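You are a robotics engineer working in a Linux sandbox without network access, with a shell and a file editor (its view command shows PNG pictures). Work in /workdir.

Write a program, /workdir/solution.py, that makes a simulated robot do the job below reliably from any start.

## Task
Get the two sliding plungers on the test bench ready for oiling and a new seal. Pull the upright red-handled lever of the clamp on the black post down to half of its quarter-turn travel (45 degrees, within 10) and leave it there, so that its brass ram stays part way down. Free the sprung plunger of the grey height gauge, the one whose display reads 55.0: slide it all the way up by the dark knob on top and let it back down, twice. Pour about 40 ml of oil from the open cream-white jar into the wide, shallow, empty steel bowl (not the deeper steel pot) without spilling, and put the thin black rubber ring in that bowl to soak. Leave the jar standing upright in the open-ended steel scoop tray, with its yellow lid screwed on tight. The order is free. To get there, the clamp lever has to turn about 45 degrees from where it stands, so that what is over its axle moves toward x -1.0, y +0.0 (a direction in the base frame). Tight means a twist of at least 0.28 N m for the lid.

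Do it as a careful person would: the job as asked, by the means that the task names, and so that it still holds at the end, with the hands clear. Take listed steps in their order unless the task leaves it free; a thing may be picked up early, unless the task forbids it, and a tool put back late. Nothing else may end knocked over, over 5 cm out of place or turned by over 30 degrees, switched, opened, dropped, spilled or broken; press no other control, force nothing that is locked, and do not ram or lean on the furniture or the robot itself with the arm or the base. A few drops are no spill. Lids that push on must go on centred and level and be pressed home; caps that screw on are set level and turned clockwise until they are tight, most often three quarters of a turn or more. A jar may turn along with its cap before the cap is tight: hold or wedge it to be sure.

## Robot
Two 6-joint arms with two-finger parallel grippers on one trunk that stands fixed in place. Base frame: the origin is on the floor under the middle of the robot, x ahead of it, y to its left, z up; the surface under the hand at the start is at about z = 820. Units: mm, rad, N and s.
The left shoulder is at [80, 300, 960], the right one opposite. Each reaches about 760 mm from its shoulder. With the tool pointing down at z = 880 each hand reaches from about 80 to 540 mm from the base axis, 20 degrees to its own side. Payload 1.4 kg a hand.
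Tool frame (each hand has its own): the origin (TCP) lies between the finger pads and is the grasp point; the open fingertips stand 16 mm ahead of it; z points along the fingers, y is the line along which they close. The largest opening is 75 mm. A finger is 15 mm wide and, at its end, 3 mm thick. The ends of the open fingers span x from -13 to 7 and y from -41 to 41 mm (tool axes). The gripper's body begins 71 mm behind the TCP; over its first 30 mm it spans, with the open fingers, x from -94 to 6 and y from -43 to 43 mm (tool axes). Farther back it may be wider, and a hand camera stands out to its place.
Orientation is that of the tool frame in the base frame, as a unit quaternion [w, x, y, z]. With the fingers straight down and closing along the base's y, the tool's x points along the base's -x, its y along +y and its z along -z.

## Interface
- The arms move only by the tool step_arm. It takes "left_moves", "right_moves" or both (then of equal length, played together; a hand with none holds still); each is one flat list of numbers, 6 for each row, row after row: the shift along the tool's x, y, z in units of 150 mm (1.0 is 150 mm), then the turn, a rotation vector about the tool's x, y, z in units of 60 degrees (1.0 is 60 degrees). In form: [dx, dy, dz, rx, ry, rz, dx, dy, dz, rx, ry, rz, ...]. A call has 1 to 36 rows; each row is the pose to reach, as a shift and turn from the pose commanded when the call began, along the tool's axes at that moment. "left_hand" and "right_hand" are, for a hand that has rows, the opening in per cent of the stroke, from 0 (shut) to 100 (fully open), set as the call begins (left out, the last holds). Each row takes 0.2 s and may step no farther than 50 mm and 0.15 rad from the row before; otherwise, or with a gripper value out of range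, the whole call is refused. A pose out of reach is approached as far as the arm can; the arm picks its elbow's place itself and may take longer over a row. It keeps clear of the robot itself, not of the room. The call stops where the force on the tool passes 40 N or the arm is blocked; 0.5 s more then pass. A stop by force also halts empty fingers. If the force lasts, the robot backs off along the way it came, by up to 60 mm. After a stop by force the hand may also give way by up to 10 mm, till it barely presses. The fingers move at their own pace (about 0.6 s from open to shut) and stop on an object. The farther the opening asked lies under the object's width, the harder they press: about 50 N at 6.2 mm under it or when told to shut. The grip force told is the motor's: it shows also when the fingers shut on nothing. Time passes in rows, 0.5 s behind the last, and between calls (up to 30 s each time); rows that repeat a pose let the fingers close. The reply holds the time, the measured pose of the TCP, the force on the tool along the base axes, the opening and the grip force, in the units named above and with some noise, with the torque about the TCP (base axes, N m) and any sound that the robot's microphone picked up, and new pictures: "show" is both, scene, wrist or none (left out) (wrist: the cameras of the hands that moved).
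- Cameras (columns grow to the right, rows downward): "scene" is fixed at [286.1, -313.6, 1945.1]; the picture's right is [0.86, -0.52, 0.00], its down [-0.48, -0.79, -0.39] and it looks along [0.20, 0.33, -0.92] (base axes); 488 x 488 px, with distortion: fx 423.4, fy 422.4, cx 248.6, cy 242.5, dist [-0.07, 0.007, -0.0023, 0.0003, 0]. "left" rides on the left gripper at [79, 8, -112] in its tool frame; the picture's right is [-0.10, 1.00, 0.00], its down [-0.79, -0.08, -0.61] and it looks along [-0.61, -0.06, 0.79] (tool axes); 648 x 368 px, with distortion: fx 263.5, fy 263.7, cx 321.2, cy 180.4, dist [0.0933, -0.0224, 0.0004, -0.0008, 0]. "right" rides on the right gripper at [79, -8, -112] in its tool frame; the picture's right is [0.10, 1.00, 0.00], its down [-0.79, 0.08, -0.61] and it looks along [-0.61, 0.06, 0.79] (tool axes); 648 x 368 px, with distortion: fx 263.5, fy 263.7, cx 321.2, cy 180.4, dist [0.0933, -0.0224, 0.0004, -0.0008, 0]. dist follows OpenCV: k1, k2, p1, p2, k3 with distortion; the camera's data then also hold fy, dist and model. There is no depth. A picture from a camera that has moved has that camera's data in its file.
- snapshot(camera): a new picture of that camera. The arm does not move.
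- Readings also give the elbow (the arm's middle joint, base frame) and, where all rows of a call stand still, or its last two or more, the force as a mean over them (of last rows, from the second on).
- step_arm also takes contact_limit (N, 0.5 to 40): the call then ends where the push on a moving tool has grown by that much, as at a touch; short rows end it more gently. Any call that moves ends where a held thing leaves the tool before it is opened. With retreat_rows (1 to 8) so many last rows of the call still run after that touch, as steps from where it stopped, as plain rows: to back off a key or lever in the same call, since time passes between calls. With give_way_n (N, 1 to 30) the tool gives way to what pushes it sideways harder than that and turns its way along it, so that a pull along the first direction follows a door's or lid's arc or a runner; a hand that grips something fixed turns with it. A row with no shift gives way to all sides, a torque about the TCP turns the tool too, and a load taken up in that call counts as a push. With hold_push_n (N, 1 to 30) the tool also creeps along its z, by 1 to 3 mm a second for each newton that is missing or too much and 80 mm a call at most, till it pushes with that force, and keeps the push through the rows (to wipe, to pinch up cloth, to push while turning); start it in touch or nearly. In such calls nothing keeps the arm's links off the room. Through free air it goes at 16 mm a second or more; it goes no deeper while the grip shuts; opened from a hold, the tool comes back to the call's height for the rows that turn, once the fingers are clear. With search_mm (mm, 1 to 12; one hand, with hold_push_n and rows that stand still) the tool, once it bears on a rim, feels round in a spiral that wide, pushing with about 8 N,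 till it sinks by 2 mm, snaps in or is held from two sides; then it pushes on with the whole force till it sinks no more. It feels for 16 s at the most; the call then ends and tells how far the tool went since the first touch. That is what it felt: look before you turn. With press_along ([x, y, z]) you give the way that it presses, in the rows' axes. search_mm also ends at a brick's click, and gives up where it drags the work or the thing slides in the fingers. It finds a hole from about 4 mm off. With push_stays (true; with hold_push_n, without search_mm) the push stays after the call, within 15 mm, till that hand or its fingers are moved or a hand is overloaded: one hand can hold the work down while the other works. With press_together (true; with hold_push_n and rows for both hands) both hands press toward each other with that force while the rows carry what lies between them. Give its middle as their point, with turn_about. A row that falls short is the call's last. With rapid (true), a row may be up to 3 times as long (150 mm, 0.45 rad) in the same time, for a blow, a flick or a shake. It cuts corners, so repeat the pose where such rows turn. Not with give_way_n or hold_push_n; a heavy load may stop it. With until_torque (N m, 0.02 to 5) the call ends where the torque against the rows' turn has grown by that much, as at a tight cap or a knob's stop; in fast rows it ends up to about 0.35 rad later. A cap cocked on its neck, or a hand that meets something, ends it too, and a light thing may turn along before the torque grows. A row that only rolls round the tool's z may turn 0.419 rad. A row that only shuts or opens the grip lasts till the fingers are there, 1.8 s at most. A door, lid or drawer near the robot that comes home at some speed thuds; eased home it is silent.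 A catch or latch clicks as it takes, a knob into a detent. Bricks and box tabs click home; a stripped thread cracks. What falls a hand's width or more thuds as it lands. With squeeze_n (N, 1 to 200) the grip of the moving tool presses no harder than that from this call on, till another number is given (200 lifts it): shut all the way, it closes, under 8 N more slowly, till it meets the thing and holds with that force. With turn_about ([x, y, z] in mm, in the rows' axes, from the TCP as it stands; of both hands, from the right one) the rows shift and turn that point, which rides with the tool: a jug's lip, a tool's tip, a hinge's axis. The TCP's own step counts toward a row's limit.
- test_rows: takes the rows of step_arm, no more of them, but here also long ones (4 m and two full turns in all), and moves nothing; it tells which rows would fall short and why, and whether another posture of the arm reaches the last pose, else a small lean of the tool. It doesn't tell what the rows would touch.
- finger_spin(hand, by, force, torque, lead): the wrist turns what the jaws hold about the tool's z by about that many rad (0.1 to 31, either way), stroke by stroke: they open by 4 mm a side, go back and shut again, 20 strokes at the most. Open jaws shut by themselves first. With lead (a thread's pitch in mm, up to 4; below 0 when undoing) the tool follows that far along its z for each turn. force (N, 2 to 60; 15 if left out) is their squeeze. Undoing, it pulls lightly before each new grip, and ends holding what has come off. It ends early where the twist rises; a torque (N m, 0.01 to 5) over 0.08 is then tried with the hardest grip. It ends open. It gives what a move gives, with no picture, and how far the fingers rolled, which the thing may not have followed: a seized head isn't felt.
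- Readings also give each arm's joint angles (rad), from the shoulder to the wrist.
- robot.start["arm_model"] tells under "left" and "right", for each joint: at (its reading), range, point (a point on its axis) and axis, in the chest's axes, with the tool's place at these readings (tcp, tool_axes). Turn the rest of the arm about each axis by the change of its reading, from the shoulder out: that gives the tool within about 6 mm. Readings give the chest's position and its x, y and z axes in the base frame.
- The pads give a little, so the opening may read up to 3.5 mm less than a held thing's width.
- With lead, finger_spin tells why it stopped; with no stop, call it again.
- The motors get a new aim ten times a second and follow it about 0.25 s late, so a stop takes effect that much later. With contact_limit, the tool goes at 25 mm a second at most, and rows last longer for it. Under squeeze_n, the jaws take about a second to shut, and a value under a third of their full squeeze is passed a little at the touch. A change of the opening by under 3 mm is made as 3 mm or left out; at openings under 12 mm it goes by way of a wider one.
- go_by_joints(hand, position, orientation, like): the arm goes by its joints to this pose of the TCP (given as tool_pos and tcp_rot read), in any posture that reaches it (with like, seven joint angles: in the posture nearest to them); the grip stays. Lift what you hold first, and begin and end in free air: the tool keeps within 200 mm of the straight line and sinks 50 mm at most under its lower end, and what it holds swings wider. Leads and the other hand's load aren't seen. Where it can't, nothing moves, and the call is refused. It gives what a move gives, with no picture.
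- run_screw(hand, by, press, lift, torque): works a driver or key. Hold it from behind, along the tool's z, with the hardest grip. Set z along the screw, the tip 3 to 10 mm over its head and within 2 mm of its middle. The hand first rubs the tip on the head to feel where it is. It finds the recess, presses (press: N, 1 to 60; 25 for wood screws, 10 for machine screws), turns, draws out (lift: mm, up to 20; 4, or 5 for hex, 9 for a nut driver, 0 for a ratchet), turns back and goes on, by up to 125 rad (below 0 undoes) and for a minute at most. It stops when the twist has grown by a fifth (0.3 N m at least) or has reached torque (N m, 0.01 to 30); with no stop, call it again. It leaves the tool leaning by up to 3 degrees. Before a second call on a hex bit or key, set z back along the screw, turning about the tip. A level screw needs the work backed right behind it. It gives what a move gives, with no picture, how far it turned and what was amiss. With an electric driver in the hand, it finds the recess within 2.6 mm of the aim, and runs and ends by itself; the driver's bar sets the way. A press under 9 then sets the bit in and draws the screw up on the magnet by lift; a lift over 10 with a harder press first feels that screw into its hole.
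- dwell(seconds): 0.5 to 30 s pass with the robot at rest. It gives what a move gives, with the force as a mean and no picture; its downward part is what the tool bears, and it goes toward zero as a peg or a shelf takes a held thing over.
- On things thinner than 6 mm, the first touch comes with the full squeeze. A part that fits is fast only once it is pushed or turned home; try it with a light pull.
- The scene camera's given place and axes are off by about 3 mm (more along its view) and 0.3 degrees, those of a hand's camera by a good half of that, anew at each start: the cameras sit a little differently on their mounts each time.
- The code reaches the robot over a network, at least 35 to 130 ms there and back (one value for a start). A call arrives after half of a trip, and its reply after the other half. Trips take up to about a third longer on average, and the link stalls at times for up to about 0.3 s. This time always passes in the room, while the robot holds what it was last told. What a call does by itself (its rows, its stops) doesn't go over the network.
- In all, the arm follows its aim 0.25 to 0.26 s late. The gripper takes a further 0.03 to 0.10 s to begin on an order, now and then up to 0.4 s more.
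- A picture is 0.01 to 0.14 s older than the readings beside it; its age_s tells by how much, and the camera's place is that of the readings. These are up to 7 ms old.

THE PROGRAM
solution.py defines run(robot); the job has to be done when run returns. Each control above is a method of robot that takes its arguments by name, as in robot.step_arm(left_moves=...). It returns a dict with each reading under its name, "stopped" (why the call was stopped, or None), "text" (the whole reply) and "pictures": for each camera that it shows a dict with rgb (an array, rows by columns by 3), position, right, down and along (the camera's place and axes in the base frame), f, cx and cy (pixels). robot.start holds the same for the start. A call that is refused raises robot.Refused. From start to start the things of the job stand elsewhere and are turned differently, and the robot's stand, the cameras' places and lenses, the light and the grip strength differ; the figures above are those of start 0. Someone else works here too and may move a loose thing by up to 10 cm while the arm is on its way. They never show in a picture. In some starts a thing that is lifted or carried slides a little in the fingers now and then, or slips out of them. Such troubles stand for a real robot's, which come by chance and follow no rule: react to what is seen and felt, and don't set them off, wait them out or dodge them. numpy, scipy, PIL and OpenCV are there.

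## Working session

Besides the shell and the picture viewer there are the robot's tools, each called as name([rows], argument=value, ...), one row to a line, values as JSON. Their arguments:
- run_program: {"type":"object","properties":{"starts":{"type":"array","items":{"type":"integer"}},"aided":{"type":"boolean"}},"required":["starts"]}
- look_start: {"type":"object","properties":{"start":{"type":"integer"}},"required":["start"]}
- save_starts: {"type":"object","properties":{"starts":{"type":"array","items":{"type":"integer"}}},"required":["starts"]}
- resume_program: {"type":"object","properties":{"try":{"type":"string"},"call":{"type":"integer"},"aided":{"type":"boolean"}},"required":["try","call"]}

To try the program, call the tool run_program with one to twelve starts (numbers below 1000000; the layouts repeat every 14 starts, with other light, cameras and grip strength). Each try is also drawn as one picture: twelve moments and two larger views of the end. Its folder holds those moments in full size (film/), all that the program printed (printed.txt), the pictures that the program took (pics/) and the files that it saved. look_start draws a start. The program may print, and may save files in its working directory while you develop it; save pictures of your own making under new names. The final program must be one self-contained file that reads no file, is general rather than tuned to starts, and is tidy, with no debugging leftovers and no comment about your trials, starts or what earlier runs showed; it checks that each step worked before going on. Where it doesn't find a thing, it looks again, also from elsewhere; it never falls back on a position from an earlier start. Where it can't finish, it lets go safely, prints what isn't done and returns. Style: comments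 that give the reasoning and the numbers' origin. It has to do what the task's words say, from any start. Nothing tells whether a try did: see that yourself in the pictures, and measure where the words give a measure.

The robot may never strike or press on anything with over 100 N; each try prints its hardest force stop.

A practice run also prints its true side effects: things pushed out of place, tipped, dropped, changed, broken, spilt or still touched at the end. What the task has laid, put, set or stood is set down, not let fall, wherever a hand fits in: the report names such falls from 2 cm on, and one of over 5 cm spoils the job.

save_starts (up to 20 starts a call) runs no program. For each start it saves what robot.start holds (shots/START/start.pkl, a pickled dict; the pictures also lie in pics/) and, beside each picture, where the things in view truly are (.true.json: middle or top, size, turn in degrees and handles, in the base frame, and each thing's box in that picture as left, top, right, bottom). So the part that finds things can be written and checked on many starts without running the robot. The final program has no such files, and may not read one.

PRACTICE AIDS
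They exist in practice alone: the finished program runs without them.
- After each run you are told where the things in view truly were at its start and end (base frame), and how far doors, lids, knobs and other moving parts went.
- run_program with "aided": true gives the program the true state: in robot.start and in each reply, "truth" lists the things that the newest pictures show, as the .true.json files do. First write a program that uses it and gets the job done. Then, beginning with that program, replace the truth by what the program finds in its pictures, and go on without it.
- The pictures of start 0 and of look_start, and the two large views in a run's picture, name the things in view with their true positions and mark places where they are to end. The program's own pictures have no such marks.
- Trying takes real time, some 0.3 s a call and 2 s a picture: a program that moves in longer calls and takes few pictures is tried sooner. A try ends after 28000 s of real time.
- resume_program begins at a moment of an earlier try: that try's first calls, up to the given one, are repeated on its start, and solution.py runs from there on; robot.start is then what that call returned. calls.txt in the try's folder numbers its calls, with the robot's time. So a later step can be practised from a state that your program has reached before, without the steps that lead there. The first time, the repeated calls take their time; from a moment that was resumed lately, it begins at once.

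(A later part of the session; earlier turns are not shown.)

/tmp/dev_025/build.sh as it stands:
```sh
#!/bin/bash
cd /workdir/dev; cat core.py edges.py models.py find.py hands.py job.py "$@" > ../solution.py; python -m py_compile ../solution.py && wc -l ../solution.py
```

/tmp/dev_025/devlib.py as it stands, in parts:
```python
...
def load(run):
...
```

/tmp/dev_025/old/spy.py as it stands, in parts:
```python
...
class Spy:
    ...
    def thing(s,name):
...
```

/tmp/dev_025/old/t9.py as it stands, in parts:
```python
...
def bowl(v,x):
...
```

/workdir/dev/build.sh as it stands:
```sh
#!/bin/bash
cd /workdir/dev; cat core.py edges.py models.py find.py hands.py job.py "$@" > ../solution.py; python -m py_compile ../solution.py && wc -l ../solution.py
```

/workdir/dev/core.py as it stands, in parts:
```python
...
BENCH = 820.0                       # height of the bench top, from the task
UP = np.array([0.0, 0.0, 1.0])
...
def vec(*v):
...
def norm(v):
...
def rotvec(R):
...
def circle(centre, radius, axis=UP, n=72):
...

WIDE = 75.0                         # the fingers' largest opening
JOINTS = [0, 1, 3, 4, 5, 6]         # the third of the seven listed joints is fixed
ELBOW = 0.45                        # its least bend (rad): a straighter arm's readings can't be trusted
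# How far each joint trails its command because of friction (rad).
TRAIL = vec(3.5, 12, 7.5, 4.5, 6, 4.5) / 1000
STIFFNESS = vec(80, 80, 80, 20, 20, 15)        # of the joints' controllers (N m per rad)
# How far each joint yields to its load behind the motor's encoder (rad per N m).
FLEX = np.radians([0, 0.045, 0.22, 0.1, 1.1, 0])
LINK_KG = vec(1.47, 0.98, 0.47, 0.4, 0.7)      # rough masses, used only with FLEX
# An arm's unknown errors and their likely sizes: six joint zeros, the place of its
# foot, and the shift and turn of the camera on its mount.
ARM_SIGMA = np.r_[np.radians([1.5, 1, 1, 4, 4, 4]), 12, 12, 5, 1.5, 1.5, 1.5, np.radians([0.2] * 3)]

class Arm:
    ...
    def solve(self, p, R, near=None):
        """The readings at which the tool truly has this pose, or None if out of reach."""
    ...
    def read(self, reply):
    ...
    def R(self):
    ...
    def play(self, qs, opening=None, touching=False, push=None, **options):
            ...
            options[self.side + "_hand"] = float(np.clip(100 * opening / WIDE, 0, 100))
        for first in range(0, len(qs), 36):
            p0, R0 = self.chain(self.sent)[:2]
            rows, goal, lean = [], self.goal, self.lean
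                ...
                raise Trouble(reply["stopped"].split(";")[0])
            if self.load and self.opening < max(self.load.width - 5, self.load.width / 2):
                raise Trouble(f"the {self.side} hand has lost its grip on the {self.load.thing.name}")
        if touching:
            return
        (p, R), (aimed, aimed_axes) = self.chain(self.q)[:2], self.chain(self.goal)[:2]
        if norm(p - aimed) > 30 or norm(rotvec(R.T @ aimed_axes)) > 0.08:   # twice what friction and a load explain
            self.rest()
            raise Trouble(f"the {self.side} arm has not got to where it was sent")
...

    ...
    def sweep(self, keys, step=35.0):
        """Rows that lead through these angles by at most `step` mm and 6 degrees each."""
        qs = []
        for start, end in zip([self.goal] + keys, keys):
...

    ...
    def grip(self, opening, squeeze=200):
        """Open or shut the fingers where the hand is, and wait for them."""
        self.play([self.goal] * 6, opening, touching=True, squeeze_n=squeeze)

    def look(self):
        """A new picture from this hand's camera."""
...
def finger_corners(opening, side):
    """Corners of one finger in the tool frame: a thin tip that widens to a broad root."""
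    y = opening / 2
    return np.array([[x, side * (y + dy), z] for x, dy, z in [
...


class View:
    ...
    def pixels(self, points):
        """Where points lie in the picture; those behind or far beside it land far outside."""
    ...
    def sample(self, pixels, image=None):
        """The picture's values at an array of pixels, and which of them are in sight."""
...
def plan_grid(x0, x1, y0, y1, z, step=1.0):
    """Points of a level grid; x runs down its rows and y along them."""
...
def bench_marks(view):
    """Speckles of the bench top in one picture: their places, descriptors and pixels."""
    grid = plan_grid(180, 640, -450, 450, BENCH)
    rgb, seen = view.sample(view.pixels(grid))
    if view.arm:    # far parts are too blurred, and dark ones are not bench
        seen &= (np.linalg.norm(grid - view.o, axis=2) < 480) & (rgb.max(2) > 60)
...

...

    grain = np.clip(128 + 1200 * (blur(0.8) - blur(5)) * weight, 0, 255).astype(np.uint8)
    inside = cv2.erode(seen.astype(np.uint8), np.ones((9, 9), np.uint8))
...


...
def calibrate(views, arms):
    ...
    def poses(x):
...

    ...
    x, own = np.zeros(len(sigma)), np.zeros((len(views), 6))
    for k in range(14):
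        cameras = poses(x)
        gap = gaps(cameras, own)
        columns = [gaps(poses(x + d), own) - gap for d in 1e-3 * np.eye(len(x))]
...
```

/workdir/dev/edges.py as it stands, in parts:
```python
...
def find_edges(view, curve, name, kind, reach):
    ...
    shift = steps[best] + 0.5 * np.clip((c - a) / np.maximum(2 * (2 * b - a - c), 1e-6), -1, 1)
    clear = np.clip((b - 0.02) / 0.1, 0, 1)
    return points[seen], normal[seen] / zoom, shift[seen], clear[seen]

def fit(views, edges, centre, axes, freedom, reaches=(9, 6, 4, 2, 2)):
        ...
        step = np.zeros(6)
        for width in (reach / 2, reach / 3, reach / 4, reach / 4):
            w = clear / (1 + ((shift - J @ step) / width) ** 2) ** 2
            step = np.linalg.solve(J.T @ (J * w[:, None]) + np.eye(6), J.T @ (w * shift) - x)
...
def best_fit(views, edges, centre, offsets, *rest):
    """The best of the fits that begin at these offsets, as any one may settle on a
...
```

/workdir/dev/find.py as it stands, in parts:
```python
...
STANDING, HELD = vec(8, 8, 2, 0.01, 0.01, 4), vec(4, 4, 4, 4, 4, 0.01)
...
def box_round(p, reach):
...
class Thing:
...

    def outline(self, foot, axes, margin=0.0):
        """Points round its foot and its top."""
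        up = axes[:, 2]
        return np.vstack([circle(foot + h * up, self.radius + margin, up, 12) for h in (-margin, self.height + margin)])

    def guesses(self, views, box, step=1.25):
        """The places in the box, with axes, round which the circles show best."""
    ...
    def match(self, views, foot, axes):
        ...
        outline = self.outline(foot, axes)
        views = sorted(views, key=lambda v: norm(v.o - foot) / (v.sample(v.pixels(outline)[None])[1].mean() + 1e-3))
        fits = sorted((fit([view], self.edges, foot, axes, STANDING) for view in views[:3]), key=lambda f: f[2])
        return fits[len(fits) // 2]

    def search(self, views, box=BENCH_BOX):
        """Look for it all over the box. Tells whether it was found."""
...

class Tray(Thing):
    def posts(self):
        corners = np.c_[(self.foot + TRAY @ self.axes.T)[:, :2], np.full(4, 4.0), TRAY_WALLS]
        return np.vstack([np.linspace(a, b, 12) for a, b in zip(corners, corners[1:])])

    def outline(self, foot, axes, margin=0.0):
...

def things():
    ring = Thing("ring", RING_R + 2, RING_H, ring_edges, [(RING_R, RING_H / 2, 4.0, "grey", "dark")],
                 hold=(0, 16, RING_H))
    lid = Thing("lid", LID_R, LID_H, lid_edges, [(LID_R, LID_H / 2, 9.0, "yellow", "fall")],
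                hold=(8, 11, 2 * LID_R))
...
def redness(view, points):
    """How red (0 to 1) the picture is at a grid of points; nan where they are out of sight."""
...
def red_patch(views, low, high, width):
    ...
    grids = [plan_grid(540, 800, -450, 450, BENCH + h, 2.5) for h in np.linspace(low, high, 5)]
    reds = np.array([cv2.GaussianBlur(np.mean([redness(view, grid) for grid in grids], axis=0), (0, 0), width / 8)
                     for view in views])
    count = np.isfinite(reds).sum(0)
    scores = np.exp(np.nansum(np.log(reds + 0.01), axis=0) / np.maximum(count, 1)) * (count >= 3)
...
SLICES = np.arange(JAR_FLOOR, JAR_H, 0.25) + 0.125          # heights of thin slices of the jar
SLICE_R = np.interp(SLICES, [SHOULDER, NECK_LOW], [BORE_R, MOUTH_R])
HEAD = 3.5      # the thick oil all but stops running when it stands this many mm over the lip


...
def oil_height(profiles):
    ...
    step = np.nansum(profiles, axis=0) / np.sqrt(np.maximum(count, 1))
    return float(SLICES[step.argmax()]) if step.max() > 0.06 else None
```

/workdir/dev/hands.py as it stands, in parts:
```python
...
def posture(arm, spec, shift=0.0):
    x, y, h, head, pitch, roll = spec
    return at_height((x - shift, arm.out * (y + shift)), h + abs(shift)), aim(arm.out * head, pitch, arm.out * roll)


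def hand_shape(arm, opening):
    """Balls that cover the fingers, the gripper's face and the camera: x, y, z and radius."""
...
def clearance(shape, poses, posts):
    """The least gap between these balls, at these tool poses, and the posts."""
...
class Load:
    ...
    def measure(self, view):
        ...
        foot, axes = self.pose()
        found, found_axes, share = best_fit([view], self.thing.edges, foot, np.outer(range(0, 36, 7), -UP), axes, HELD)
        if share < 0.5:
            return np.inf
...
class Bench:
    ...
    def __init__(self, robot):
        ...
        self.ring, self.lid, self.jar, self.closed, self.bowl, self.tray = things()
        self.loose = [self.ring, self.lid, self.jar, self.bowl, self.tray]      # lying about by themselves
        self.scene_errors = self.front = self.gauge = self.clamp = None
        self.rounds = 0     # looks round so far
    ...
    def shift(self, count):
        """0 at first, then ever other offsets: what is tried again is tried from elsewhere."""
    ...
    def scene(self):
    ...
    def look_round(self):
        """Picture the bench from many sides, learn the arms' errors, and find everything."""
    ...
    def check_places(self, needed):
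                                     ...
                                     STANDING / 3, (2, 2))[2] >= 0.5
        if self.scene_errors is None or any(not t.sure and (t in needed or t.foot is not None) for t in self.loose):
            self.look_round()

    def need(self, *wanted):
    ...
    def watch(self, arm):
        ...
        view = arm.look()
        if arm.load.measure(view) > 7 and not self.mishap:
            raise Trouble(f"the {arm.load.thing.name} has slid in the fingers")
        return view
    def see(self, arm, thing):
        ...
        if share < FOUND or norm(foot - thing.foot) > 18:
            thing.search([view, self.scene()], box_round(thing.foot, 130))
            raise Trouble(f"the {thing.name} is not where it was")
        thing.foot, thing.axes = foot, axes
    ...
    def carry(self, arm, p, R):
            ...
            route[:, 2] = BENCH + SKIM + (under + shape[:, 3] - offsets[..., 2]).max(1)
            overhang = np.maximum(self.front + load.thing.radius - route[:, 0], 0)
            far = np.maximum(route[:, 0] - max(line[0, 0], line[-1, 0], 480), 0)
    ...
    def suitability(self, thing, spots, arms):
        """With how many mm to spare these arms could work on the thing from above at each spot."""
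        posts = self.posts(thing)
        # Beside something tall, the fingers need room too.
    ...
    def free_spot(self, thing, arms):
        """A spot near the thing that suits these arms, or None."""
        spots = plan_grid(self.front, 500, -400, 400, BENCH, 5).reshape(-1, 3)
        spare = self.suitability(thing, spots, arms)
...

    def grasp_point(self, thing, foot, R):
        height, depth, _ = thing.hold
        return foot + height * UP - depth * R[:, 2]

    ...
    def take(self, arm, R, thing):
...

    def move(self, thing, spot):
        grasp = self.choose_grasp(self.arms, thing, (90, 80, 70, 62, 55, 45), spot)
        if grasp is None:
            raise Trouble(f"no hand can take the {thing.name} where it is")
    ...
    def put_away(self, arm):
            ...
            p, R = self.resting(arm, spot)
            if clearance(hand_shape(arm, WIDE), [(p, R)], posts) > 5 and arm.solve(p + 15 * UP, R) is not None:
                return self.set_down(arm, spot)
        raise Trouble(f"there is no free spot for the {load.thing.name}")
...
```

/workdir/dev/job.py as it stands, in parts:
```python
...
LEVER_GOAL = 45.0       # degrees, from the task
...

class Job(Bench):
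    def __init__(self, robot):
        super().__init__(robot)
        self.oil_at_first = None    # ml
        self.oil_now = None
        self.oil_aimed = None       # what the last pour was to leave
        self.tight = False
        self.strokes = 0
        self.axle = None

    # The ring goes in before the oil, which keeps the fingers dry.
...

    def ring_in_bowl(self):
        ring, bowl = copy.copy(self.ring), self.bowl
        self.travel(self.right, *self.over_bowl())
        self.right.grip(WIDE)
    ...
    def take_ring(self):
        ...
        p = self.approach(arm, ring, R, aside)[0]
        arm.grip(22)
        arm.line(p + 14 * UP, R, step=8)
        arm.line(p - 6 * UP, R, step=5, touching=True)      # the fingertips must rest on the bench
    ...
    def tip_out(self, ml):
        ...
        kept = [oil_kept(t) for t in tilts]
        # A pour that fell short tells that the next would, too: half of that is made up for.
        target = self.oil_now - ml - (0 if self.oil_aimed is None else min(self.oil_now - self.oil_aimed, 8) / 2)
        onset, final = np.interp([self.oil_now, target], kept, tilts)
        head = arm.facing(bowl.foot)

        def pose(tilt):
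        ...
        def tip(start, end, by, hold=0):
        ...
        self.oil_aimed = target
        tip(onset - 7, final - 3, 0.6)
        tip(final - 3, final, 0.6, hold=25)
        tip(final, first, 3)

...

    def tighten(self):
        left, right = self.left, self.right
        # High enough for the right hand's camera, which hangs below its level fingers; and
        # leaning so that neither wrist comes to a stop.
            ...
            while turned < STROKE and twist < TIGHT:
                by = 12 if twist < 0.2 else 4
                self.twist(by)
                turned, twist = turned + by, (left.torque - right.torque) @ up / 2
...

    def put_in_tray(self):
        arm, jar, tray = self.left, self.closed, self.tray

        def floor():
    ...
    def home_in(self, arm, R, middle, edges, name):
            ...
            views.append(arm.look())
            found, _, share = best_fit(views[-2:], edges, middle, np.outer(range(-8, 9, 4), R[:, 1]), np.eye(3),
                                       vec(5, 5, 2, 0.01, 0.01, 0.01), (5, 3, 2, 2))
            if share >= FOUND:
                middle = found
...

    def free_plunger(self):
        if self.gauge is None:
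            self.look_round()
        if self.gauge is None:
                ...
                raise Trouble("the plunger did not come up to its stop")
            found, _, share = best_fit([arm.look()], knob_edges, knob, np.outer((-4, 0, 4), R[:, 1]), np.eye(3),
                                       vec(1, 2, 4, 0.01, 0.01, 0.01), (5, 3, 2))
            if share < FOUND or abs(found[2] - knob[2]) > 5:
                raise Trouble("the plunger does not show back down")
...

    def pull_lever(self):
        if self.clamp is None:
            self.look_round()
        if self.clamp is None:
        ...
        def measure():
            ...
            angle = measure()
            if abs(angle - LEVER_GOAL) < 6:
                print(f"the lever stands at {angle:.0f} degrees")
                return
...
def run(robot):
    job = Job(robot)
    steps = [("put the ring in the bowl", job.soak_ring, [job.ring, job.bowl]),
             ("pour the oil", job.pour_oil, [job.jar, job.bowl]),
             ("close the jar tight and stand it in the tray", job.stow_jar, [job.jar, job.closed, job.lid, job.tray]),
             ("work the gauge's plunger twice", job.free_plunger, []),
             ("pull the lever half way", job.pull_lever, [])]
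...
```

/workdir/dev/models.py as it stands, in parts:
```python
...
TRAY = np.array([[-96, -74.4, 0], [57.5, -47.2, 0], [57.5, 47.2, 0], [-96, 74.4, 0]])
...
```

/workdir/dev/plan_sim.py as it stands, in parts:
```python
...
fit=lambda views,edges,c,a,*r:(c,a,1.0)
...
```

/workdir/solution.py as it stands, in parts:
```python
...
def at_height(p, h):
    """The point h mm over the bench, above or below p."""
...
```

run_program(starts=[69,72,77,80,68], aided=true)

```text
start 69: the program ran to its end; ended at 139 s after 82 calls; force stops 0; side effects: none; picture: runs/029_start69/film.png
truly, at the start (base frame, mm): clamp lever middle [688.0, -258.0, 1068.0], turned to 0.0 degrees (shut 0.0, open 90.0); gauge lifting knob middle [670.0, 60.0, 1030.0], slid to -0.0 (shut 0.0, open 40.0); rubber o-ring middle [487.0, -155.0, 822.0], turned -163.0 degrees; weigh bowl top [365.0, -199.0, 824.0], turned 49.0 degrees; assembly oil jar middle [503.0, -18.0, 864.0], turned 69.0 degrees; weighing bowl middle [365.0, -199.0, 848.0], turned 49.0 degrees; steel scoop tray top [484.0, 190.0, 822.0], turned 12.0 degrees; steel scoop tray middle [459.0, 190.0, 855.0], turned 12.0 degrees; dust cap middle [628.0, 336.0, 889.0], turned -180.0 degrees; capped sample valve middle [628.0, 336.0, 862.0], turned -180.0 degrees; dust cap middle [628.0, 384.0, 889.0], turned -180.0 degrees; water pot middle [650.0, -380.0, 865.0], turned 180.0 degrees; dust cap middle [628.0, 432.0, 889.0], turned -180.0 degrees; capped sample valve middle [628.0, 432.0, 862.0], turned -180.0 degrees; tally button middle [650.0, 192.0, 880.0], slid to -0.0 (shut 0.0, open 4.0); lid middle [390.0, 30.0, 827.0], turned -180.0 degrees
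truly, at the end (base frame, mm): clamp lever middle [688.0, -258.0, 1068.0], turned to 0.0 degrees (shut 0.0, open 90.0); gauge lifting knob middle [670.0, 60.0, 1030.0], slid to -0.0 (shut 0.0, open 40.0); rubber o-ring middle [487.0, -155.0, 822.0], turned -163.0 degrees; weigh bowl top [365.0, -199.0, 824.0], turned 49.0 degrees; assembly oil jar middle [503.0, -18.0, 864.0], turned 69.0 degrees; weighing bowl middle [365.0, -199.0, 848.0], turned 49.0 degrees; steel scoop tray top [484.0, 190.0, 822.0], turned 12.0 degrees; steel scoop tray middle [459.0, 190.0, 855.0], turned 12.0 degrees; dust cap middle [628.0, 432.0, 889.0], turned -180.0 degrees; dust cap middle [628.0, 384.0, 889.0], turned -180.0 degrees; dust cap middle [628.0, 336.0, 889.0], turned -180.0 degrees; capped sample valve middle [628.0, 432.0, 862.0], turned -180.0 degrees; capped sample valve middle [628.0, 384.0, 862.0], turned -180.0 degrees; capped sample valve middle [628.0, 336.0, 862.0], turned -180.0 degrees; sponge middle [630.0, -495.0, 836.0]; water pot middle [650.0, -380.0, 865.0], turned 180.0 degrees
truly, parts that move: clamp lever turns from 0 (shut) to 90 (open) degrees: 0 at the start, 0 to 0 on the way, 0 at the end; gauge lifting knob slides from 0 (shut) to 40 (open) mm: -0 at the start, -0 to 40 on the way, -0 at the end; tally button slides from 0 (shut) to 4 (open) mm: -0 at the start, -0 to -0 on the way, -0 at the end; clamp ram slides from 0 (shut) to 33 (open) mm: 0 at the start, 0 to 0 on the way, 0 at the end; tally zero button slides from 0 (shut) to 4 (open) mm: -0 at the start, -0 to -0 on the way, -0 at the end; sprung seal head slides from 0 (shut) to 5 (open) mm: -0 at the start, -0 to -0 on the way, -0 at the end; tester power switch turns from 0 (shut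) to 60 (open) degrees: 0 at the start, 0 to 0 on the way, 0 at the end; test button slides from 0 (shut) to 4 (open) mm: -0 at the start, -0 to -0 on the way, -0 at the end
strokes 2

start 72: the program ran to its end; ended at 141 s after 80 calls; force stops 0; side effects: none; picture: runs/029_start72/film.png
truly, at the start (base frame, mm): clamp lever middle [688.0, -258.0, 1068.0], turned to 0.0 degrees (shut 0.0, open 90.0); gauge lifting knob middle [670.0, 60.0, 1030.0], slid to -0.0 (shut 0.0, open 40.0); rubber o-ring middle [288.0, -158.0, 822.0], turned 100.0 degrees; weigh bowl top [425.0, -175.0, 824.0], turned 166.0 degrees; assembly oil jar middle [503.0, -40.0, 864.0], turned 101.0 degrees; weighing bowl middle [425.0, -175.0, 848.0], turned 166.0 degrees; steel scoop tray top [454.0, 217.0, 822.0], turned 73.0 degrees; steel scoop tray middle [442.0, 195.0, 855.0], turned 73.0 degrees; water pot middle [650.0, -380.0, 865.0], turned 180.0 degrees; lid middle [390.0, 30.0, 827.0], turned -180.0 degrees; clamp ram middle [660.0, -230.0, 982.0], slid to 0.0 (shut 0.0, open 33.0); marker cap middle [623.0, -110.0, 830.0], turned -10.0 degrees; sponge middle [630.0, -495.0, 836.0]; dust cap middle [628.0, 336.0, 889.0], turned -180.0 degrees; capped sample valve middle [628.0, 336.0, 862.0], turned -180.0 degrees; dust cap middle [628.0, 384.0, 889.0], turned -180.0 degrees
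truly, at the end (base frame, mm): clamp lever middle [688.0, -258.0, 1068.0], turned to 0.0 degrees (shut 0.0, open 90.0); gauge lifting knob middle [670.0, 60.0, 1030.0], slid to -0.0 (shut 0.0, open 40.0); rubber o-ring middle [288.0, -158.0, 822.0], turned 100.0 degrees; weigh bowl top [425.0, -175.0, 824.0], turned 166.0 degrees; assembly oil jar middle [503.0, -40.0, 864.0], turned 101.0 degrees; weighing bowl middle [425.0, -175.0, 848.0], turned 166.0 degrees; steel scoop tray top [454.0, 217.0, 822.0], turned 73.0 degrees; steel scoop tray middle [442.0, 195.0, 855.0], turned 73.0 degrees; dust cap middle [628.0, 432.0, 889.0], turned -180.0 degrees; dust cap middle [628.0, 384.0, 889.0], turned -180.0 degrees; dust cap middle [628.0, 336.0, 889.0], turned -180.0 degrees; capped sample valve middle [628.0, 432.0, 862.0], turned -180.0 degrees; capped sample valve middle [628.0, 384.0, 862.0], turned -180.0 degrees; capped sample valve middle [628.0, 336.0, 862.0], turned -180.0 degrees; sponge middle [630.0, -495.0, 836.0]; water pot middle [650.0, -380.0, 865.0], turned 180.0 degrees
truly, parts that move: clamp lever turns from 0 (shut) to 90 (open) degrees: 0 at the start, 0 to 0 on the way, 0 at the end; gauge lifting knob slides from 0 (shut) to 40 (open) mm: -0 at the start, -0 to 39.8 on the way, -0 at the end; clamp ram slides from 0 (shut) to 33 (open) mm: 0 at the start, 0 to 0 on the way, 0 at the end; tally button slides from 0 (shut) to 4 (open) mm: -0 at the start, -0 to -0 on the way, -0 at the end; tally zero button slides from 0 (shut) to 4 (open) mm: -0 at the start, -0 to -0 on the way, -0 at the end; sprung seal head slides from 0 (shut) to 5 (open) mm: -0 at the start, -0 to -0 on the way, -0 at the end; tester power switch turns from 0 (shut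) to 60 (open) degrees: 0 at the start, 0 to 0 on the way, 0 at the end; test button slides from 0 (shut) to 4 (open) mm: -0 at the start, -0 to -0 on the way, -0 at the end
strokes 2

start 77: the program ran to its end; ended at 139 s after 83 calls; force stops 0; side effects: none; picture: runs/029_start77/film.png
truly, at the start (base frame, mm): clamp lever middle [688.0, -208.0, 1068.0], turned to 0.0 degrees (shut 0.0, open 90.0); gauge lifting knob middle [670.0, 110.0, 1030.0], slid to -0.0 (shut 0.0, open 40.0); rubber o-ring middle [304.0, -89.0, 822.0], turned 153.0 degrees; weigh bowl top [462.0, -121.0, 824.0], turned -54.0 degrees; assembly oil jar middle [519.0, 50.0, 864.0], turned -132.0 degrees; weighing bowl middle [462.0, -121.0, 848.0], turned -54.0 degrees; steel scoop tray top [395.0, 268.0, 822.0], turned 76.0 degrees; steel scoop tray middle [384.0, 246.0, 855.0], turned 76.0 degrees; lid middle [390.0, 80.0, 827.0], turned -180.0 degrees; dust cap middle [628.0, 386.0, 889.0], turned -180.0 degrees; capped sample valve middle [628.0, 386.0, 862.0], turned -180.0 degrees; water pot middle [650.0, -330.0, 865.0], turned 180.0 degrees; tally button middle [650.0, 242.0, 880.0], slid to -0.0 (shut 0.0, open 4.0); dust cap middle [628.0, 434.0, 889.0], turned -180.0 degrees; tally zero button middle [650.0, 215.0, 880.0], slid to -0.0 (shut 0.0, open 4.0); capped sample valve middle [628.0, 434.0, 862.0], turned -180.0 degrees
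truly, at the end (base frame, mm): clamp lever middle [688.0, -208.0, 1068.0], turned to 0.0 degrees (shut 0.0, open 90.0); gauge lifting knob middle [670.0, 110.0, 1030.0], slid to -0.0 (shut 0.0, open 40.0); rubber o-ring middle [304.0, -89.0, 822.0], turned 153.0 degrees; weigh bowl top [462.0, -121.0, 824.0], turned -54.0 degrees; assembly oil jar middle [519.0, 50.0, 864.0], turned -132.0 degrees; weighing bowl middle [462.0, -121.0, 848.0], turned -54.0 degrees; steel scoop tray top [395.0, 268.0, 822.0], turned 76.0 degrees; steel scoop tray middle [384.0, 246.0, 855.0], turned 76.0 degrees; dust cap middle [628.0, 434.0, 889.0], turned -180.0 degrees; dust cap middle [628.0, 386.0, 889.0], turned -180.0 degrees; dust cap middle [628.0, 482.0, 889.0], turned -180.0 degrees; lid middle [390.0, 80.0, 827.0], turned -180.0 degrees; capped sample valve middle [628.0, 434.0, 862.0], turned -180.0 degrees; capped sample valve middle [628.0, 386.0, 862.0], turned -180.0 degrees; capped sample valve middle [628.0, 482.0, 862.0], turned -180.0 degrees; sponge middle [630.0, -445.0, 836.0]
truly, parts that move: clamp lever turns from 0 (shut) to 90 (open) degrees: 0 at the start, 0 to 0 on the way, 0 at the end; gauge lifting knob slides from 0 (shut) to 40 (open) mm: -0 at the start, -0 to 40 on the way, -0 at the end; tally button slides from 0 (shut) to 4 (open) mm: -0 at the start, -0 to -0 on the way, -0 at the end; tally zero button slides from 0 (shut) to 4 (open) mm: -0 at the start, -0 to -0 on the way, -0 at the end; clamp ram slides from 0 (shut) to 33 (open) mm: 0 at the start, 0 to 0 on the way, 0 at the end; sprung seal head slides from 0 (shut) to 5 (open) mm: -0 at the start, -0 to -0 on the way, -0 at the end; tester power switch turns from 0 (shut) to 60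 (open) degrees: 0 at the start, 0 to 0 on the way, 0 at the end; test button slides from 0 (shut) to 4 (open) mm: -0 at the start, -0 to -0 on the way, -0 at the end
strokes 2

start 80: the program ran to its end; ended at 133 s after 80 calls; force stops 0; side effects: none; picture: runs/029_start80/film.png
truly, at the start (base frame, mm): clamp lever middle [638.0, -258.0, 1068.0], turned to 0.0 degrees (shut 0.0, open 90.0); gauge lifting knob middle [620.0, 60.0, 1030.0], slid to -0.0 (shut 0.0, open 40.0); rubber o-ring middle [350.0, -151.0, 822.0], turned 2.0 degrees; weigh bowl top [453.0, -181.0, 824.0], turned 95.0 degrees; assembly oil jar middle [448.0, 10.0, 864.0], turned 35.0 degrees; weighing bowl middle [453.0, -181.0, 848.0], turned 95.0 degrees; steel scoop tray top [416.0, 228.0, 822.0], turned -144.0 degrees; steel scoop tray middle [438.0, 238.0, 855.0], turned -144.0 degrees; capped sample valve middle [578.0, 336.0, 862.0], turned -180.0 degrees; water pot middle [600.0, -380.0, 865.0], turned 180.0 degrees; dust cap middle [578.0, 432.0, 889.0], turned -180.0 degrees; sample valve middle [622.0, 288.0, 862.0], turned -180.0 degrees; tally button middle [600.0, 192.0, 880.0], slid to -0.0 (shut 0.0, open 4.0); sample valve middle [622.0, 336.0, 862.0], turned -180.0 degrees; tally zero button middle [600.0, 165.0, 880.0], slid to -0.0 (shut 0.0, open 4.0); sample valve middle [622.0, 384.0, 862.0], turned -180.0 degrees
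truly, at the end (base frame, mm): clamp lever middle [638.0, -258.0, 1068.0], turned to 0.0 degrees (shut 0.0, open 90.0); gauge lifting knob middle [620.0, 60.0, 1030.0], slid to -0.0 (shut 0.0, open 40.0); rubber o-ring middle [350.0, -151.0, 822.0], turned 2.0 degrees; weigh bowl top [453.0, -181.0, 824.0], turned 95.0 degrees; assembly oil jar middle [448.0, 10.0, 864.0], turned 35.0 degrees; weighing bowl middle [453.0, -181.0, 848.0], turned 95.0 degrees; steel scoop tray top [416.0, 228.0, 822.0], turned -144.0 degrees; steel scoop tray middle [438.0, 238.0, 855.0], turned -144.0 degrees; capped sample valve middle [578.0, 432.0, 862.0], turned -180.0 degrees; capped sample valve middle [578.0, 384.0, 862.0], turned -180.0 degrees; capped sample valve middle [578.0, 336.0, 862.0], turned -180.0 degrees; sponge middle [580.0, -495.0, 836.0]; water pot middle [600.0, -380.0, 865.0], turned 180.0 degrees; pass tray middle [575.0, 550.0, 840.0], turned -180.0 degrees; passed valve middle [582.0, 529.0, 831.0], turned -91.0 degrees; sample valve middle [622.0, 432.0, 862.0], turned -180.0 degrees
truly, parts that move: clamp lever turns from 0 (shut) to 90 (open) degrees: 0 at the start, 0 to 0 on the way, 0 at the end; gauge lifting knob slides from 0 (shut) to 40 (open) mm: -0 at the start, -0 to 40 on the way, -0 at the end; tally button slides from 0 (shut) to 4 (open) mm: -0 at the start, -0 to -0 on the way, -0 at the end; tally zero button slides from 0 (shut) to 4 (open) mm: -0 at the start, -0 to -0 on the way, -0 at the end; clamp ram slides from 0 (shut) to 33 (open) mm: 0 at the start, 0 to 0 on the way, 0 at the end; sprung seal head slides from 0 (shut) to 5 (open) mm: -0 at the start, -0 to -0 on the way, -0 at the end; tester power switch turns from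 0 (shut) to 60 (open) degrees: 0 at the start, 0 to 0 on the way, 0 at the end; test button slides from 0 (shut) to 4 (open) mm: -0 at the start, -0 to -0 on the way, -0 at the end
strokes 2

start 68: the program ran to its end; ended at 142 s after 81 calls; force stops 0; side effects: none; picture: runs/029_start68/film.png
truly, at the start (base frame, mm): clamp lever middle [688.0, -258.0, 1068.0], turned to 0.0 degrees (shut 0.0, open 90.0); gauge lifting knob middle [670.0, 60.0, 1030.0], slid to -0.0 (shut 0.0, open 40.0); rubber o-ring middle [385.0, -212.0, 822.0], turned -37.0 degrees; weigh bowl top [503.0, -203.0, 824.0], turned 20.0 degrees; assembly oil jar middle [453.0, -46.0, 864.0], turned 92.0 degrees; weighing bowl middle [503.0, -203.0, 848.0], turned 20.0 degrees; steel scoop tray top [353.0, 206.0, 822.0], turned 151.0 degrees; steel scoop tray middle [372.0, 190.0, 855.0], turned 151.0 degrees; capped sample valve middle [628.0, 336.0, 862.0], turned -180.0 degrees; capped sample valve middle [628.0, 384.0, 862.0], turned -180.0 degrees; water pot middle [650.0, -380.0, 865.0], turned 180.0 degrees; capped sample valve middle [628.0, 432.0, 862.0], turned -180.0 degrees; lid middle [390.0, 30.0, 827.0], turned -180.0 degrees; tally button middle [650.0, 192.0, 880.0], slid to -0.0 (shut 0.0, open 4.0); sample valve middle [672.0, 288.0, 862.0], turned -180.0 degrees; sample valve middle [672.0, 336.0, 862.0], turned -180.0 degrees
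truly, at the end (base frame, mm): clamp lever middle [688.0, -258.0, 1068.0], turned to 0.0 degrees (shut 0.0, open 90.0); gauge lifting knob middle [670.0, 60.0, 1030.0], slid to -0.0 (shut 0.0, open 40.0); rubber o-ring middle [385.0, -212.0, 822.0], turned -37.0 degrees; weigh bowl top [503.0, -203.0, 824.0], turned 20.0 degrees; assembly oil jar middle [453.0, -46.0, 864.0], turned 92.0 degrees; weighing bowl middle [503.0, -203.0, 848.0], turned 20.0 degrees; steel scoop tray top [353.0, 206.0, 822.0], turned 151.0 degrees; steel scoop tray middle [372.0, 190.0, 855.0], turned 151.0 degrees; capped sample valve middle [628.0, 432.0, 862.0], turned -180.0 degrees; capped sample valve middle [628.0, 384.0, 862.0], turned -180.0 degrees; capped sample valve middle [628.0, 336.0, 862.0], turned -180.0 degrees; sponge middle [630.0, -495.0, 836.0]; water pot middle [650.0, -380.0, 865.0], turned 180.0 degrees; pass tray middle [625.0, 550.0, 840.0], turned -180.0 degrees
truly, parts that move: clamp lever turns from 0 (shut) to 90 (open) degrees: 0 at the start, 0 to 0 on the way, 0 at the end; gauge lifting knob slides from 0 (shut) to 40 (open) mm: -0 at the start, -0 to 40 on the way, -0 at the end; tally button slides from 0 (shut) to 4 (open) mm: -0 at the start, -0 to -0 on the way, -0 at the end; clamp ram slides from 0 (shut) to 33 (open) mm: 0 at the start, 0 to 0 on the way, 0 at the end; tally zero button slides from 0 (shut) to 4 (open) mm: -0 at the start, -0 to -0 on the way, -0 at the end; sprung seal head slides from 0 (shut) to 5 (open) mm: -0 at the start, -0 to -0 on the way, -0 at the end; tester power switch turns from 0 (shut) to 60 (open) degrees: 0 at the start, 0 to 0 on the way, 0 at the end; test button slides from 0 (shut) to 4 (open) mm: -0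 at the start, -0 to -0 on the way, -0 at the end
strokes 2
```

```bash
cd /workdir/runs; for s in 69 72 77 80 68; do echo == $s; grep -E "^    [0-9]+ l|heard|STOP" 029_start$s/out.txt | awk '/heard/{printf "T "; next} /STOP/{printf "STOP "; next} {match($0,/p=\[[^]]*\]/); s=substr($0,RSTART+3,RLENGTH-4); n=split(s,a," "); printf "%s ",a[n]}'; echo; done
```

```text
== 69
1105. 1088.5 1079.1 1067.6 1067.7 1097. 1101.3 1103.4 1105.1 1108.3 T 1111. 1099.2 1068.4 1066.3 1073.3 1070.4 1070.8 1098.1 1101.5 1106. 1106.4 T 1111.5 1114.6 1102.1 1071.4 1070.8 1074.7 1104.2 
== 72
1106.2 1090.5 1075.5 1065. 1065.4 1098. 1104.7 T 1106.6 1108.4 1099.9 1066.1 1064. 1072.6 1072.4 1072.7 1096.3 1102.2 1109.1 1108.8 1109.4 T 1116.1 1098.2 1072.8 1068.1 1071.5 1100.9 
== 77
1106.2 1087.1 1075.4 1073.9 1074.3 1099.2 1102.7 1102.3 1108.3 1110.1 1111.6 T 1117.2 1105.9 1074.3 1072.1 1073.6 1072.7 1072.7 1098. 1102.8 1103.5 1106. 1110.7 T 1115.4 1102.7 1073. 1070.9 1075. 1104.4 
== 80
1106.5 1088.7 1082.6 1071.4 1070.9 1103.7 1107.2 1109.6 T 1112.6 1113.6 1106.3 1070.6 1070.6 1081.2 1073.3 1073.3 1106.5 1110.2 1113.1 T 1114.9 1116.2 1109.5 1072.8 1071.6 1081.1 1112.2 
== 68
1106.5 1087.1 1084.3 1069.8 1069.7 1099.8 1104. 1107.5 T 1111.5 1112.2 1102.5 1070.4 1070.2 1077.3 1073.4 1074.1 1099.4 1104.6 1110. 1113.3 1114.3 T 1116.8 1104.5 1074. 1065.5 1078.2 1105.3 
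```

```bash
cd /workdir/dev; mkdir -p bak; cp core.py edges.py models.py find.py hands.py job.py bak/; python - <<'E'
def sub(f,a,b):
    t=open(f).read(); assert t.count(a)==1,(f,a,t.count(a)); open(f,'w').write(t.replace(a,b))
t=open('core.py').read()
open('core.py','w').write('''"""Get a test bench ready for oiling and a new seal, with two soft arms and no depth camera.

The order is: ring into the bowl, oil onto it, lid onto the jar, jar into the tray, the
gauge's plunger, the clamp's lever. All of it rests on three ideas:

- The arms' readings are off by some degrees. A first look round shows the same speckles
  of the bench top from many postures, and that tells each joint's error.
- A thing is found by laying the edges of its shape on the pictures. It is looked at again
  as the hand closes in, and while it is carried.
- Each step checks its outcome, and raises Trouble when in doubt. The hands then set down
  what they hold, the bench is looked at anew, and the step goes on from what is there.

Units are mm, N, ml and degrees; joint angles and rotation vectors are in rad. A pose is a
point p and a matrix R whose columns are the tool's axes, both in the base frame.
"""
'''+t)
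sub('core.py','''WIDE = 75.0                         # the fingers' largest opening
JOINTS = [0, 1, 3, 4, 5, 6]         # the third of the seven listed joints is fixed
ELBOW = 0.45                        # its least bend (rad): a straighter arm's readings can't be trusted
# How far each joint trails its command because of friction (rad).
TRAIL = vec(3.5, 12, 7.5, 4.5, 6, 4.5) / 1000
STIFFNESS = vec(80, 80, 80, 20, 20, 15)        # of the joints' controllers (N m per rad)
# How far each joint yields to its load behind the motor's encoder (rad per N m).
FLEX = np.radians([0, 0.045, 0.22, 0.1, 1.1, 0])
LINK_KG = vec(1.47, 0.98, 0.47, 0.4, 0.7)      # rough masses, used only with FLEX
# An arm's unknown errors and their likely sizes: six joint zeros, the place of its
# foot, and the shift and turn of the camera on its mount.
''','''WIDE = 75.0                         # the fingers' largest opening, from the task
JOINTS = [0, 1, 3, 4, 5, 6]         # the third of the seven listed joints is fixed
ELBOW = 0.45                        # its least bend (rad): a straighter arm's readings can't be trusted
# Measured between command and reading: how far friction makes each joint trail (rad), and
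# how stiffly its controller pulls it along (N m per rad).
TRAIL = vec(3.5, 12, 7.5, 4.5, 6, 4.5) / 1000
STIFFNESS = vec(80, 80, 80, 20, 20, 15)
# Measured between reading and picture: how far each joint yields to its load behind the
# motor's encoder (rad per N m), for links of about these masses.
FLEX = np.radians([0, 0.045, 0.22, 0.1, 1.1, 0])
LINK_KG = vec(1.47, 0.98, 0.47, 0.4, 0.7)
# An arm's unknown errors and their likely sizes, after the task's figures: six joint zeros,
# the place of its foot, and the shift and turn of the camera on its mount.
''')
sub('core.py','''        for first in range(0, len(qs), 36):
''','''        for first in range(0, len(qs), 36):     # a call takes 36 rows, in units of 150 mm and 60 degrees
''')
sub('core.py','''            if self.load and self.opening < max(self.load.width - 5, self.load.width / 2):
''','''            # The pads give 3.5 mm at most; fingers that shut farther have lost their hold.
            if self.load and self.opening < max(self.load.width - 5, self.load.width / 2):
''')
sub('core.py','''        if norm(p - aimed) > 30 or norm(rotvec(R.T @ aimed_axes)) > 0.08:   # twice what friction and a load explain
''','''        # Twice as much as friction and a load can explain.
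        if norm(p - aimed) > 30 or norm(rotvec(R.T @ aimed_axes)) > 0.08:
''')
sub('core.py','''        """Rows that lead through these angles by at most `step` mm and 6 degrees each."""
''','''        """Rows that lead through these angles by at most `step` mm and 6 degrees each. That
        leaves room for the corrections within a row's limits of 50 mm and 0.15 rad."""
''')
sub('core.py','''        """Open or shut the fingers where the hand is, and wait for them."""
''','''        """Open or shut the fingers where the hand is, and wait the second that they may take."""
''')
sub('core.py','''    """Corners of one finger in the tool frame: a thin tip that widens to a broad root."""
''','''    """Corners of one finger in the tool frame: the task's thin tip, which widens to the
    broad root that the hand's own camera shows."""
''')
sub('core.py','''    grid = plan_grid(180, 640, -450, 450, BENCH)
    rgb, seen = view.sample(view.pixels(grid))
''','''    grid = plan_grid(180, 640, -450, 450, BENCH)    # redrawn from above, all pictures look alike
    rgb, seen = view.sample(view.pixels(grid))
''')
sub('core.py','''    grain = np.clip(128 + 1200''','''    # Keep the detail between 1 and 5 mm in size, which shadows and exposure hardly change.
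    grain = np.clip(128 + 1200''')
sub('core.py','''    for k in range(14):
        cameras = poses(x)
''','''    for k in range(14):     # Gauss-Newton steps, ever less trusting of gaps over 1 mm
        cameras = poses(x)
''')
sub('edges.py','''    clear = np.clip((b - 0.02) / 0.1, 0, 1)
''','''    clear = np.clip((b - 0.02) / 0.1, 0, 1)     # 2 per cent is the pictures' grain, 12 a plain edge
''')
sub('edges.py','''        for width in (reach / 2, reach / 3, reach / 4, reach / 4):
''','''        for width in (reach / 2, reach / 3, reach / 4, reach / 4):      # stray edges count ever less
''')
sub('find.py','''        return np.vstack([circle(foot + h * up, self.radius + margin, up, 12) for h in (-margin, self.height + margin)])
''','''        return np.vstack([circle(foot + h * up, self.radius + margin, up, 12)
                          for h in (-margin, self.height + margin)])
''')
sub('find.py','''        views = sorted(views, key=lambda v: norm(v.o - foot) / (v.sample(v.pixels(outline)[None])[1].mean() + 1e-3))
        fits = sorted((fit([view], self.edges, foot, axes, STANDING) for view in views[:3]), key=lambda f: f[2])
        return fits[len(fits) // 2]
''','''
        def remoteness(view):
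            return norm(view.o - foot) / (view.sample(view.pixels(outline)[None])[1].mean() + 1e-3)

        fits = [fit([view], self.edges, foot, axes, STANDING) for view in sorted(views, key=remoteness)[:3]]
        return sorted(fits, key=lambda f: f[2])[len(fits) // 2]
''')
sub('find.py','''class Tray(Thing):
    def posts(self):
''','''class Tray(Thing):
    """The one thing that is not round. Its foot is the middle of the narrow part of its floor."""

    def posts(self):
''')
sub('find.py','''    def outline(self, foot, axes, margin=0.0):
        low = foot + TRAY @ axes.T
''','''    def outline(self, foot, axes):
        low = foot + TRAY @ axes.T
''')
sub('find.py','''def things():
''','''def things():
    """The loose things. The lid is held near the fingertips, so that they clear what is
    under it; the jar at mid-height, where its wall is straight."""
''')
sub('find.py','''    reds = np.array([cv2.GaussianBlur(np.mean([redness(view, grid) for grid in grids], axis=0), (0, 0), width / 8)
                     for view in views])
''','''    reds = [np.mean([redness(view, grid) for grid in grids], axis=0) for view in views]
    reds = np.array([cv2.GaussianBlur(red, (0, 0), width / 8) for red in reds])
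''')
sub('find.py','''HEAD = 3.5      # the thick oil all but stops running when it stands this many mm over the lip
''','''HEAD = 3.5      # measured: the thick oil all but stops when it stands this many mm over the lip
''')
sub('find.py','''    return float(SLICES[step.argmax()]) if step.max() > 0.06 else None
''','''    return float(SLICES[step.argmax()]) if step.max() > 0.06 else None      # three times the grain
''')
sub('hands.py','''        found, found_axes, share = best_fit([view], self.thing.edges, foot, np.outer(range(0, 36, 7), -UP), axes, HELD)
''','''        drops = np.outer(range(0, 36, 7), -UP)      # what slides, slides down
        found, found_axes, share = best_fit([view], self.thing.edges, foot, drops, axes, HELD)
''')
sub('hands.py','''        self.loose = [self.ring, self.lid, self.jar, self.bowl, self.tray]      # lying about by themselves
''','''        self.loose = [self.ring, self.lid, self.jar, self.bowl, self.tray]      # each by itself
''')
sub('hands.py','''        if self.scene_errors is None or any(not t.sure and (t in needed or t.foot is not None) for t in self.loose):
            self.look_round()
''','''        lost = [t for t in self.loose if not t.sure and (t in needed or t.foot is not None)]
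        if lost or self.scene_errors is None:
            self.look_round()
''')
sub('hands.py','''        if arm.load.measure(view) > 7 and not self.mishap:
''','''        if arm.load.measure(view) > 7 and not self.mishap:      # the measure scatters by 3 mm
''')
sub('hands.py','''            thing.search([view, self.scene()], box_round(thing.foot, 130))
''','''            thing.search([view, self.scene()], box_round(thing.foot, 130))      # it may be 10 cm off
''')
sub('hands.py','''            overhang = np.maximum(''','''            # The lowest route is best, unless it leaves the bench or nears the fixtures.
            overhang = np.maximum(''')
sub('hands.py','''        """With how many mm to spare these arms could work on the thing from above at each spot."""
''','''        """With how many mm to spare the thing could stand at each spot, be brought there by
        either arm, and be worked on from above by these arms."""
''')
sub('hands.py','''        """A spot near the thing that suits these arms, or None."""
''','''        """A spot near the thing that suits these arms, or None. Failed tries lower the bar."""
''')
sub('hands.py','''    def grasp_point(self, thing, foot, R):
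''','''    def grasp_point(self, thing, foot, R):
        """Where the TCP has to be to hold a thing that stands at this foot."""
''')
sub('hands.py','''    def move(self, thing, spot):
''','''    def move(self, thing, spot):
        """Bring a thing to a spot, with whichever hand suits best."""
''')
sub('hands.py','''            if clearance(hand_shape(arm, WIDE), [(p, R)], posts) > 5 and arm.solve(p + 15 * UP, R) is not None:
''','''            roomy = clearance(hand_shape(arm, WIDE), [(p, R)], posts) > 5
            if roomy and arm.solve(p + 15 * UP, R) is not None:
''')
sub('job.py','''class Job(Bench):
    def __init__''','''class Job(Bench):
    """The steps of the job. Each may be begun again after a mishap, and keeps what is done."""

    def __init__''')
sub('job.py','''        self.oil_at_first = None    # ml
        self.oil_now = None
        self.oil_aimed = None       # what the last pour was to leave
        self.tight = False
        self.strokes = 0
        self.axle = None
''','''        self.oil_at_first = self.oil_now = None     # ml in the jar
        self.oil_aimed = None                       # what the last pour was to leave
        self.tight = False                          # the lid
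        self.strokes = 0                            # of the gauge's plunger
        self.axle = None                            # of the clamp's lever
''')
sub('job.py','''    def ring_in_bowl(self):
''','''    def ring_in_bowl(self):
        """Look into the bowl. Tells whether the ring lies there."""
''')
sub('job.py','''        arm.grip(22)
''','''        arm.grip(22)        # 9 mm to spare on either side of the wall, in a hole 24 mm wide
''')
sub('job.py','''        # A pour that fell short tells that the next would, too: half of that is made up for.
        target = self.oil_now - ml - (0 if self.oil_aimed is None else min(self.oil_now - self.oil_aimed, 8) / 2)
''','''        target = self.oil_now - ml
        if self.oil_aimed is not None:      # if the last pour fell short, this one may too
            target -= min(self.oil_now - self.oil_aimed, 8) / 2
''')
sub('job.py','''        tip(onset - 7, final - 3, 0.6)
        tip(final - 3, final, 0.6, hold=25)
''','''        tip(onset - 7, final - 3, 0.6)      # 3 degrees a second keep the stream thin
        tip(final - 3, final, 0.6, hold=25)
''')
sub('job.py','''    def tighten(self):
''','''    def tighten(self):
        """The right hand holds the jar from the side while the left turns the lid."""
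''')
sub('job.py','''                by = 12 if twist < 0.2 else 4
''','''                by = 12 if twist < 0.2 else 4       # smaller steps once the seal bites
''')
sub('job.py','''    def put_in_tray(self):
''','''    def put_in_tray(self):
        """Stand the closed jar in the middle of the tray's floor, and see that it is there."""
''')
sub('job.py','''    def free_plunger(self):
''','''    def free_plunger(self):
        """Take the knob from the front, raise it to its stop and ease it back down, twice."""
''')
sub('job.py','''            found, _, share = best_fit([arm.look()], knob_edges, knob, np.outer((-4, 0, 4), R[:, 1]), np.eye(3),
                                       vec(1, 2, 4, 0.01, 0.01, 0.01), (5, 3, 2))
''','''            found, _, share = best_fit([arm.look()], knob_edges, knob, np.outer((-4, 0, 4), R[:, 1]),
                                       np.eye(3), vec(1, 2, 4, 0.01, 0.01, 0.01), (5, 3, 2))
''')
sub('job.py','''            found, _, share = best_fit(views[-2:], edges, middle, np.outer(range(-8, 9, 4), R[:, 1]), np.eye(3),
                                       vec(5, 5, 2, 0.01, 0.01, 0.01), (5, 3, 2, 2))
''','''            found, _, share = best_fit(views[-2:], edges, middle, np.outer(range(-8, 9, 4), R[:, 1]),
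                                       np.eye(3), vec(5, 5, 2, 0.01, 0.01, 0.01), (5, 3, 2, 2))
''')
sub('job.py','''    def pull_lever(self):
''','''    def pull_lever(self):
        """Lead the lever's grip along its arc, then measure its angle and correct it if need be."""
''')
sub('job.py','''            if abs(angle - LEVER_GOAL) < 6:
''','''            if abs(angle - LEVER_GOAL) < 6:     # the task's 10, less what the measure may be off
''')
sub('job.py','''    steps = [("put the ring in the bowl", job.soak_ring, [job.ring, job.bowl]),
             ("pour the oil", job.pour_oil, [job.jar, job.bowl]),
             ("close the jar tight and stand it in the tray", job.stow_jar, [job.jar, job.closed, job.lid, job.tray]),
''','''    steps = [("put the ring in the bowl", job.soak_ring, [job.ring, job.bowl]),
             ("pour the oil", job.pour_oil, [job.jar, job.bowl]),
             ("close the jar and stand it in the tray", job.stow_jar, [job.jar, job.closed, job.lid, job.tray]),
''')
E
./build.sh; awk 'length>112{print FNR": "length": "$0}' ../solution.py; grep -n "tray.outline\|\.outline(" ../solution.py; grep -n -i "start [0-9]\|trial\|run [0-9]\|debug\|spy\|truth\|open(" ../solution.py; python plan_sim.py 0 6 | cut -c1-200
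```

```text
1749 ../solution.py
953: 116:     return at_height((x - shift, arm.out * (y + shift)), h + abs(shift)), aim(arm.out * head, pitch, arm.out * roll)
1384: 115:                 choices.append((min(gap, 15) + 0.5 * pitch - 0.05 * abs(swing - self.shift(self.tries)), R, aside))
782:        outline = self.outline(foot, axes)
1082:            view = self.watch(arm).without(arm.load.thing.outline(*arm.load.pose(), margin=2))
1127:        outline = np.pad(load.thing.outline(load.foot, load.axes), ((0, 0), (0, 1)))
1607:        view = self.see(arm, jar).without(jar.outline(jar.foot, jar.axes, margin=2))
bad 0 of 6
```

```bash
cd /workdir/dev; python - <<'E'
def sub(f,a,b):
    t=open(f).read(); assert t.count(a)==1,(f,a,t.count(a)); open(f,'w').write(t.replace(a,b))
sub('hands.py','''    x, y, h, head, pitch, roll = spec
    return at_height((x - shift, arm.out * (y + shift)), h + abs(shift)), aim(arm.out * head, pitch, arm.out * roll)
''','''    """The pose that one of these postures means for this arm, shifted by some mm."""
    x, y, h, head, pitch, roll = spec
    p = at_height((x - shift, arm.out * (y + shift)), h + abs(shift))
    return p, aim(arm.out * head, pitch, arm.out * roll)
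''')
sub('job.py','''                choices.append((min(gap, 15) + 0.5 * pitch - 0.05 * abs(swing - self.shift(self.tries)), R, aside))
''','''                # Steep fingers count most, then room round the hand, then a straight wrist.
                merit = 0.5 * pitch + min(gap, 15) - 0.05 * abs(swing - self.shift(self.tries))
                choices.append((merit, R, aside))
''')
E
./build.sh; cp ../solution.py bak/final_a.py
```

```text
1753 ../solution.py
```

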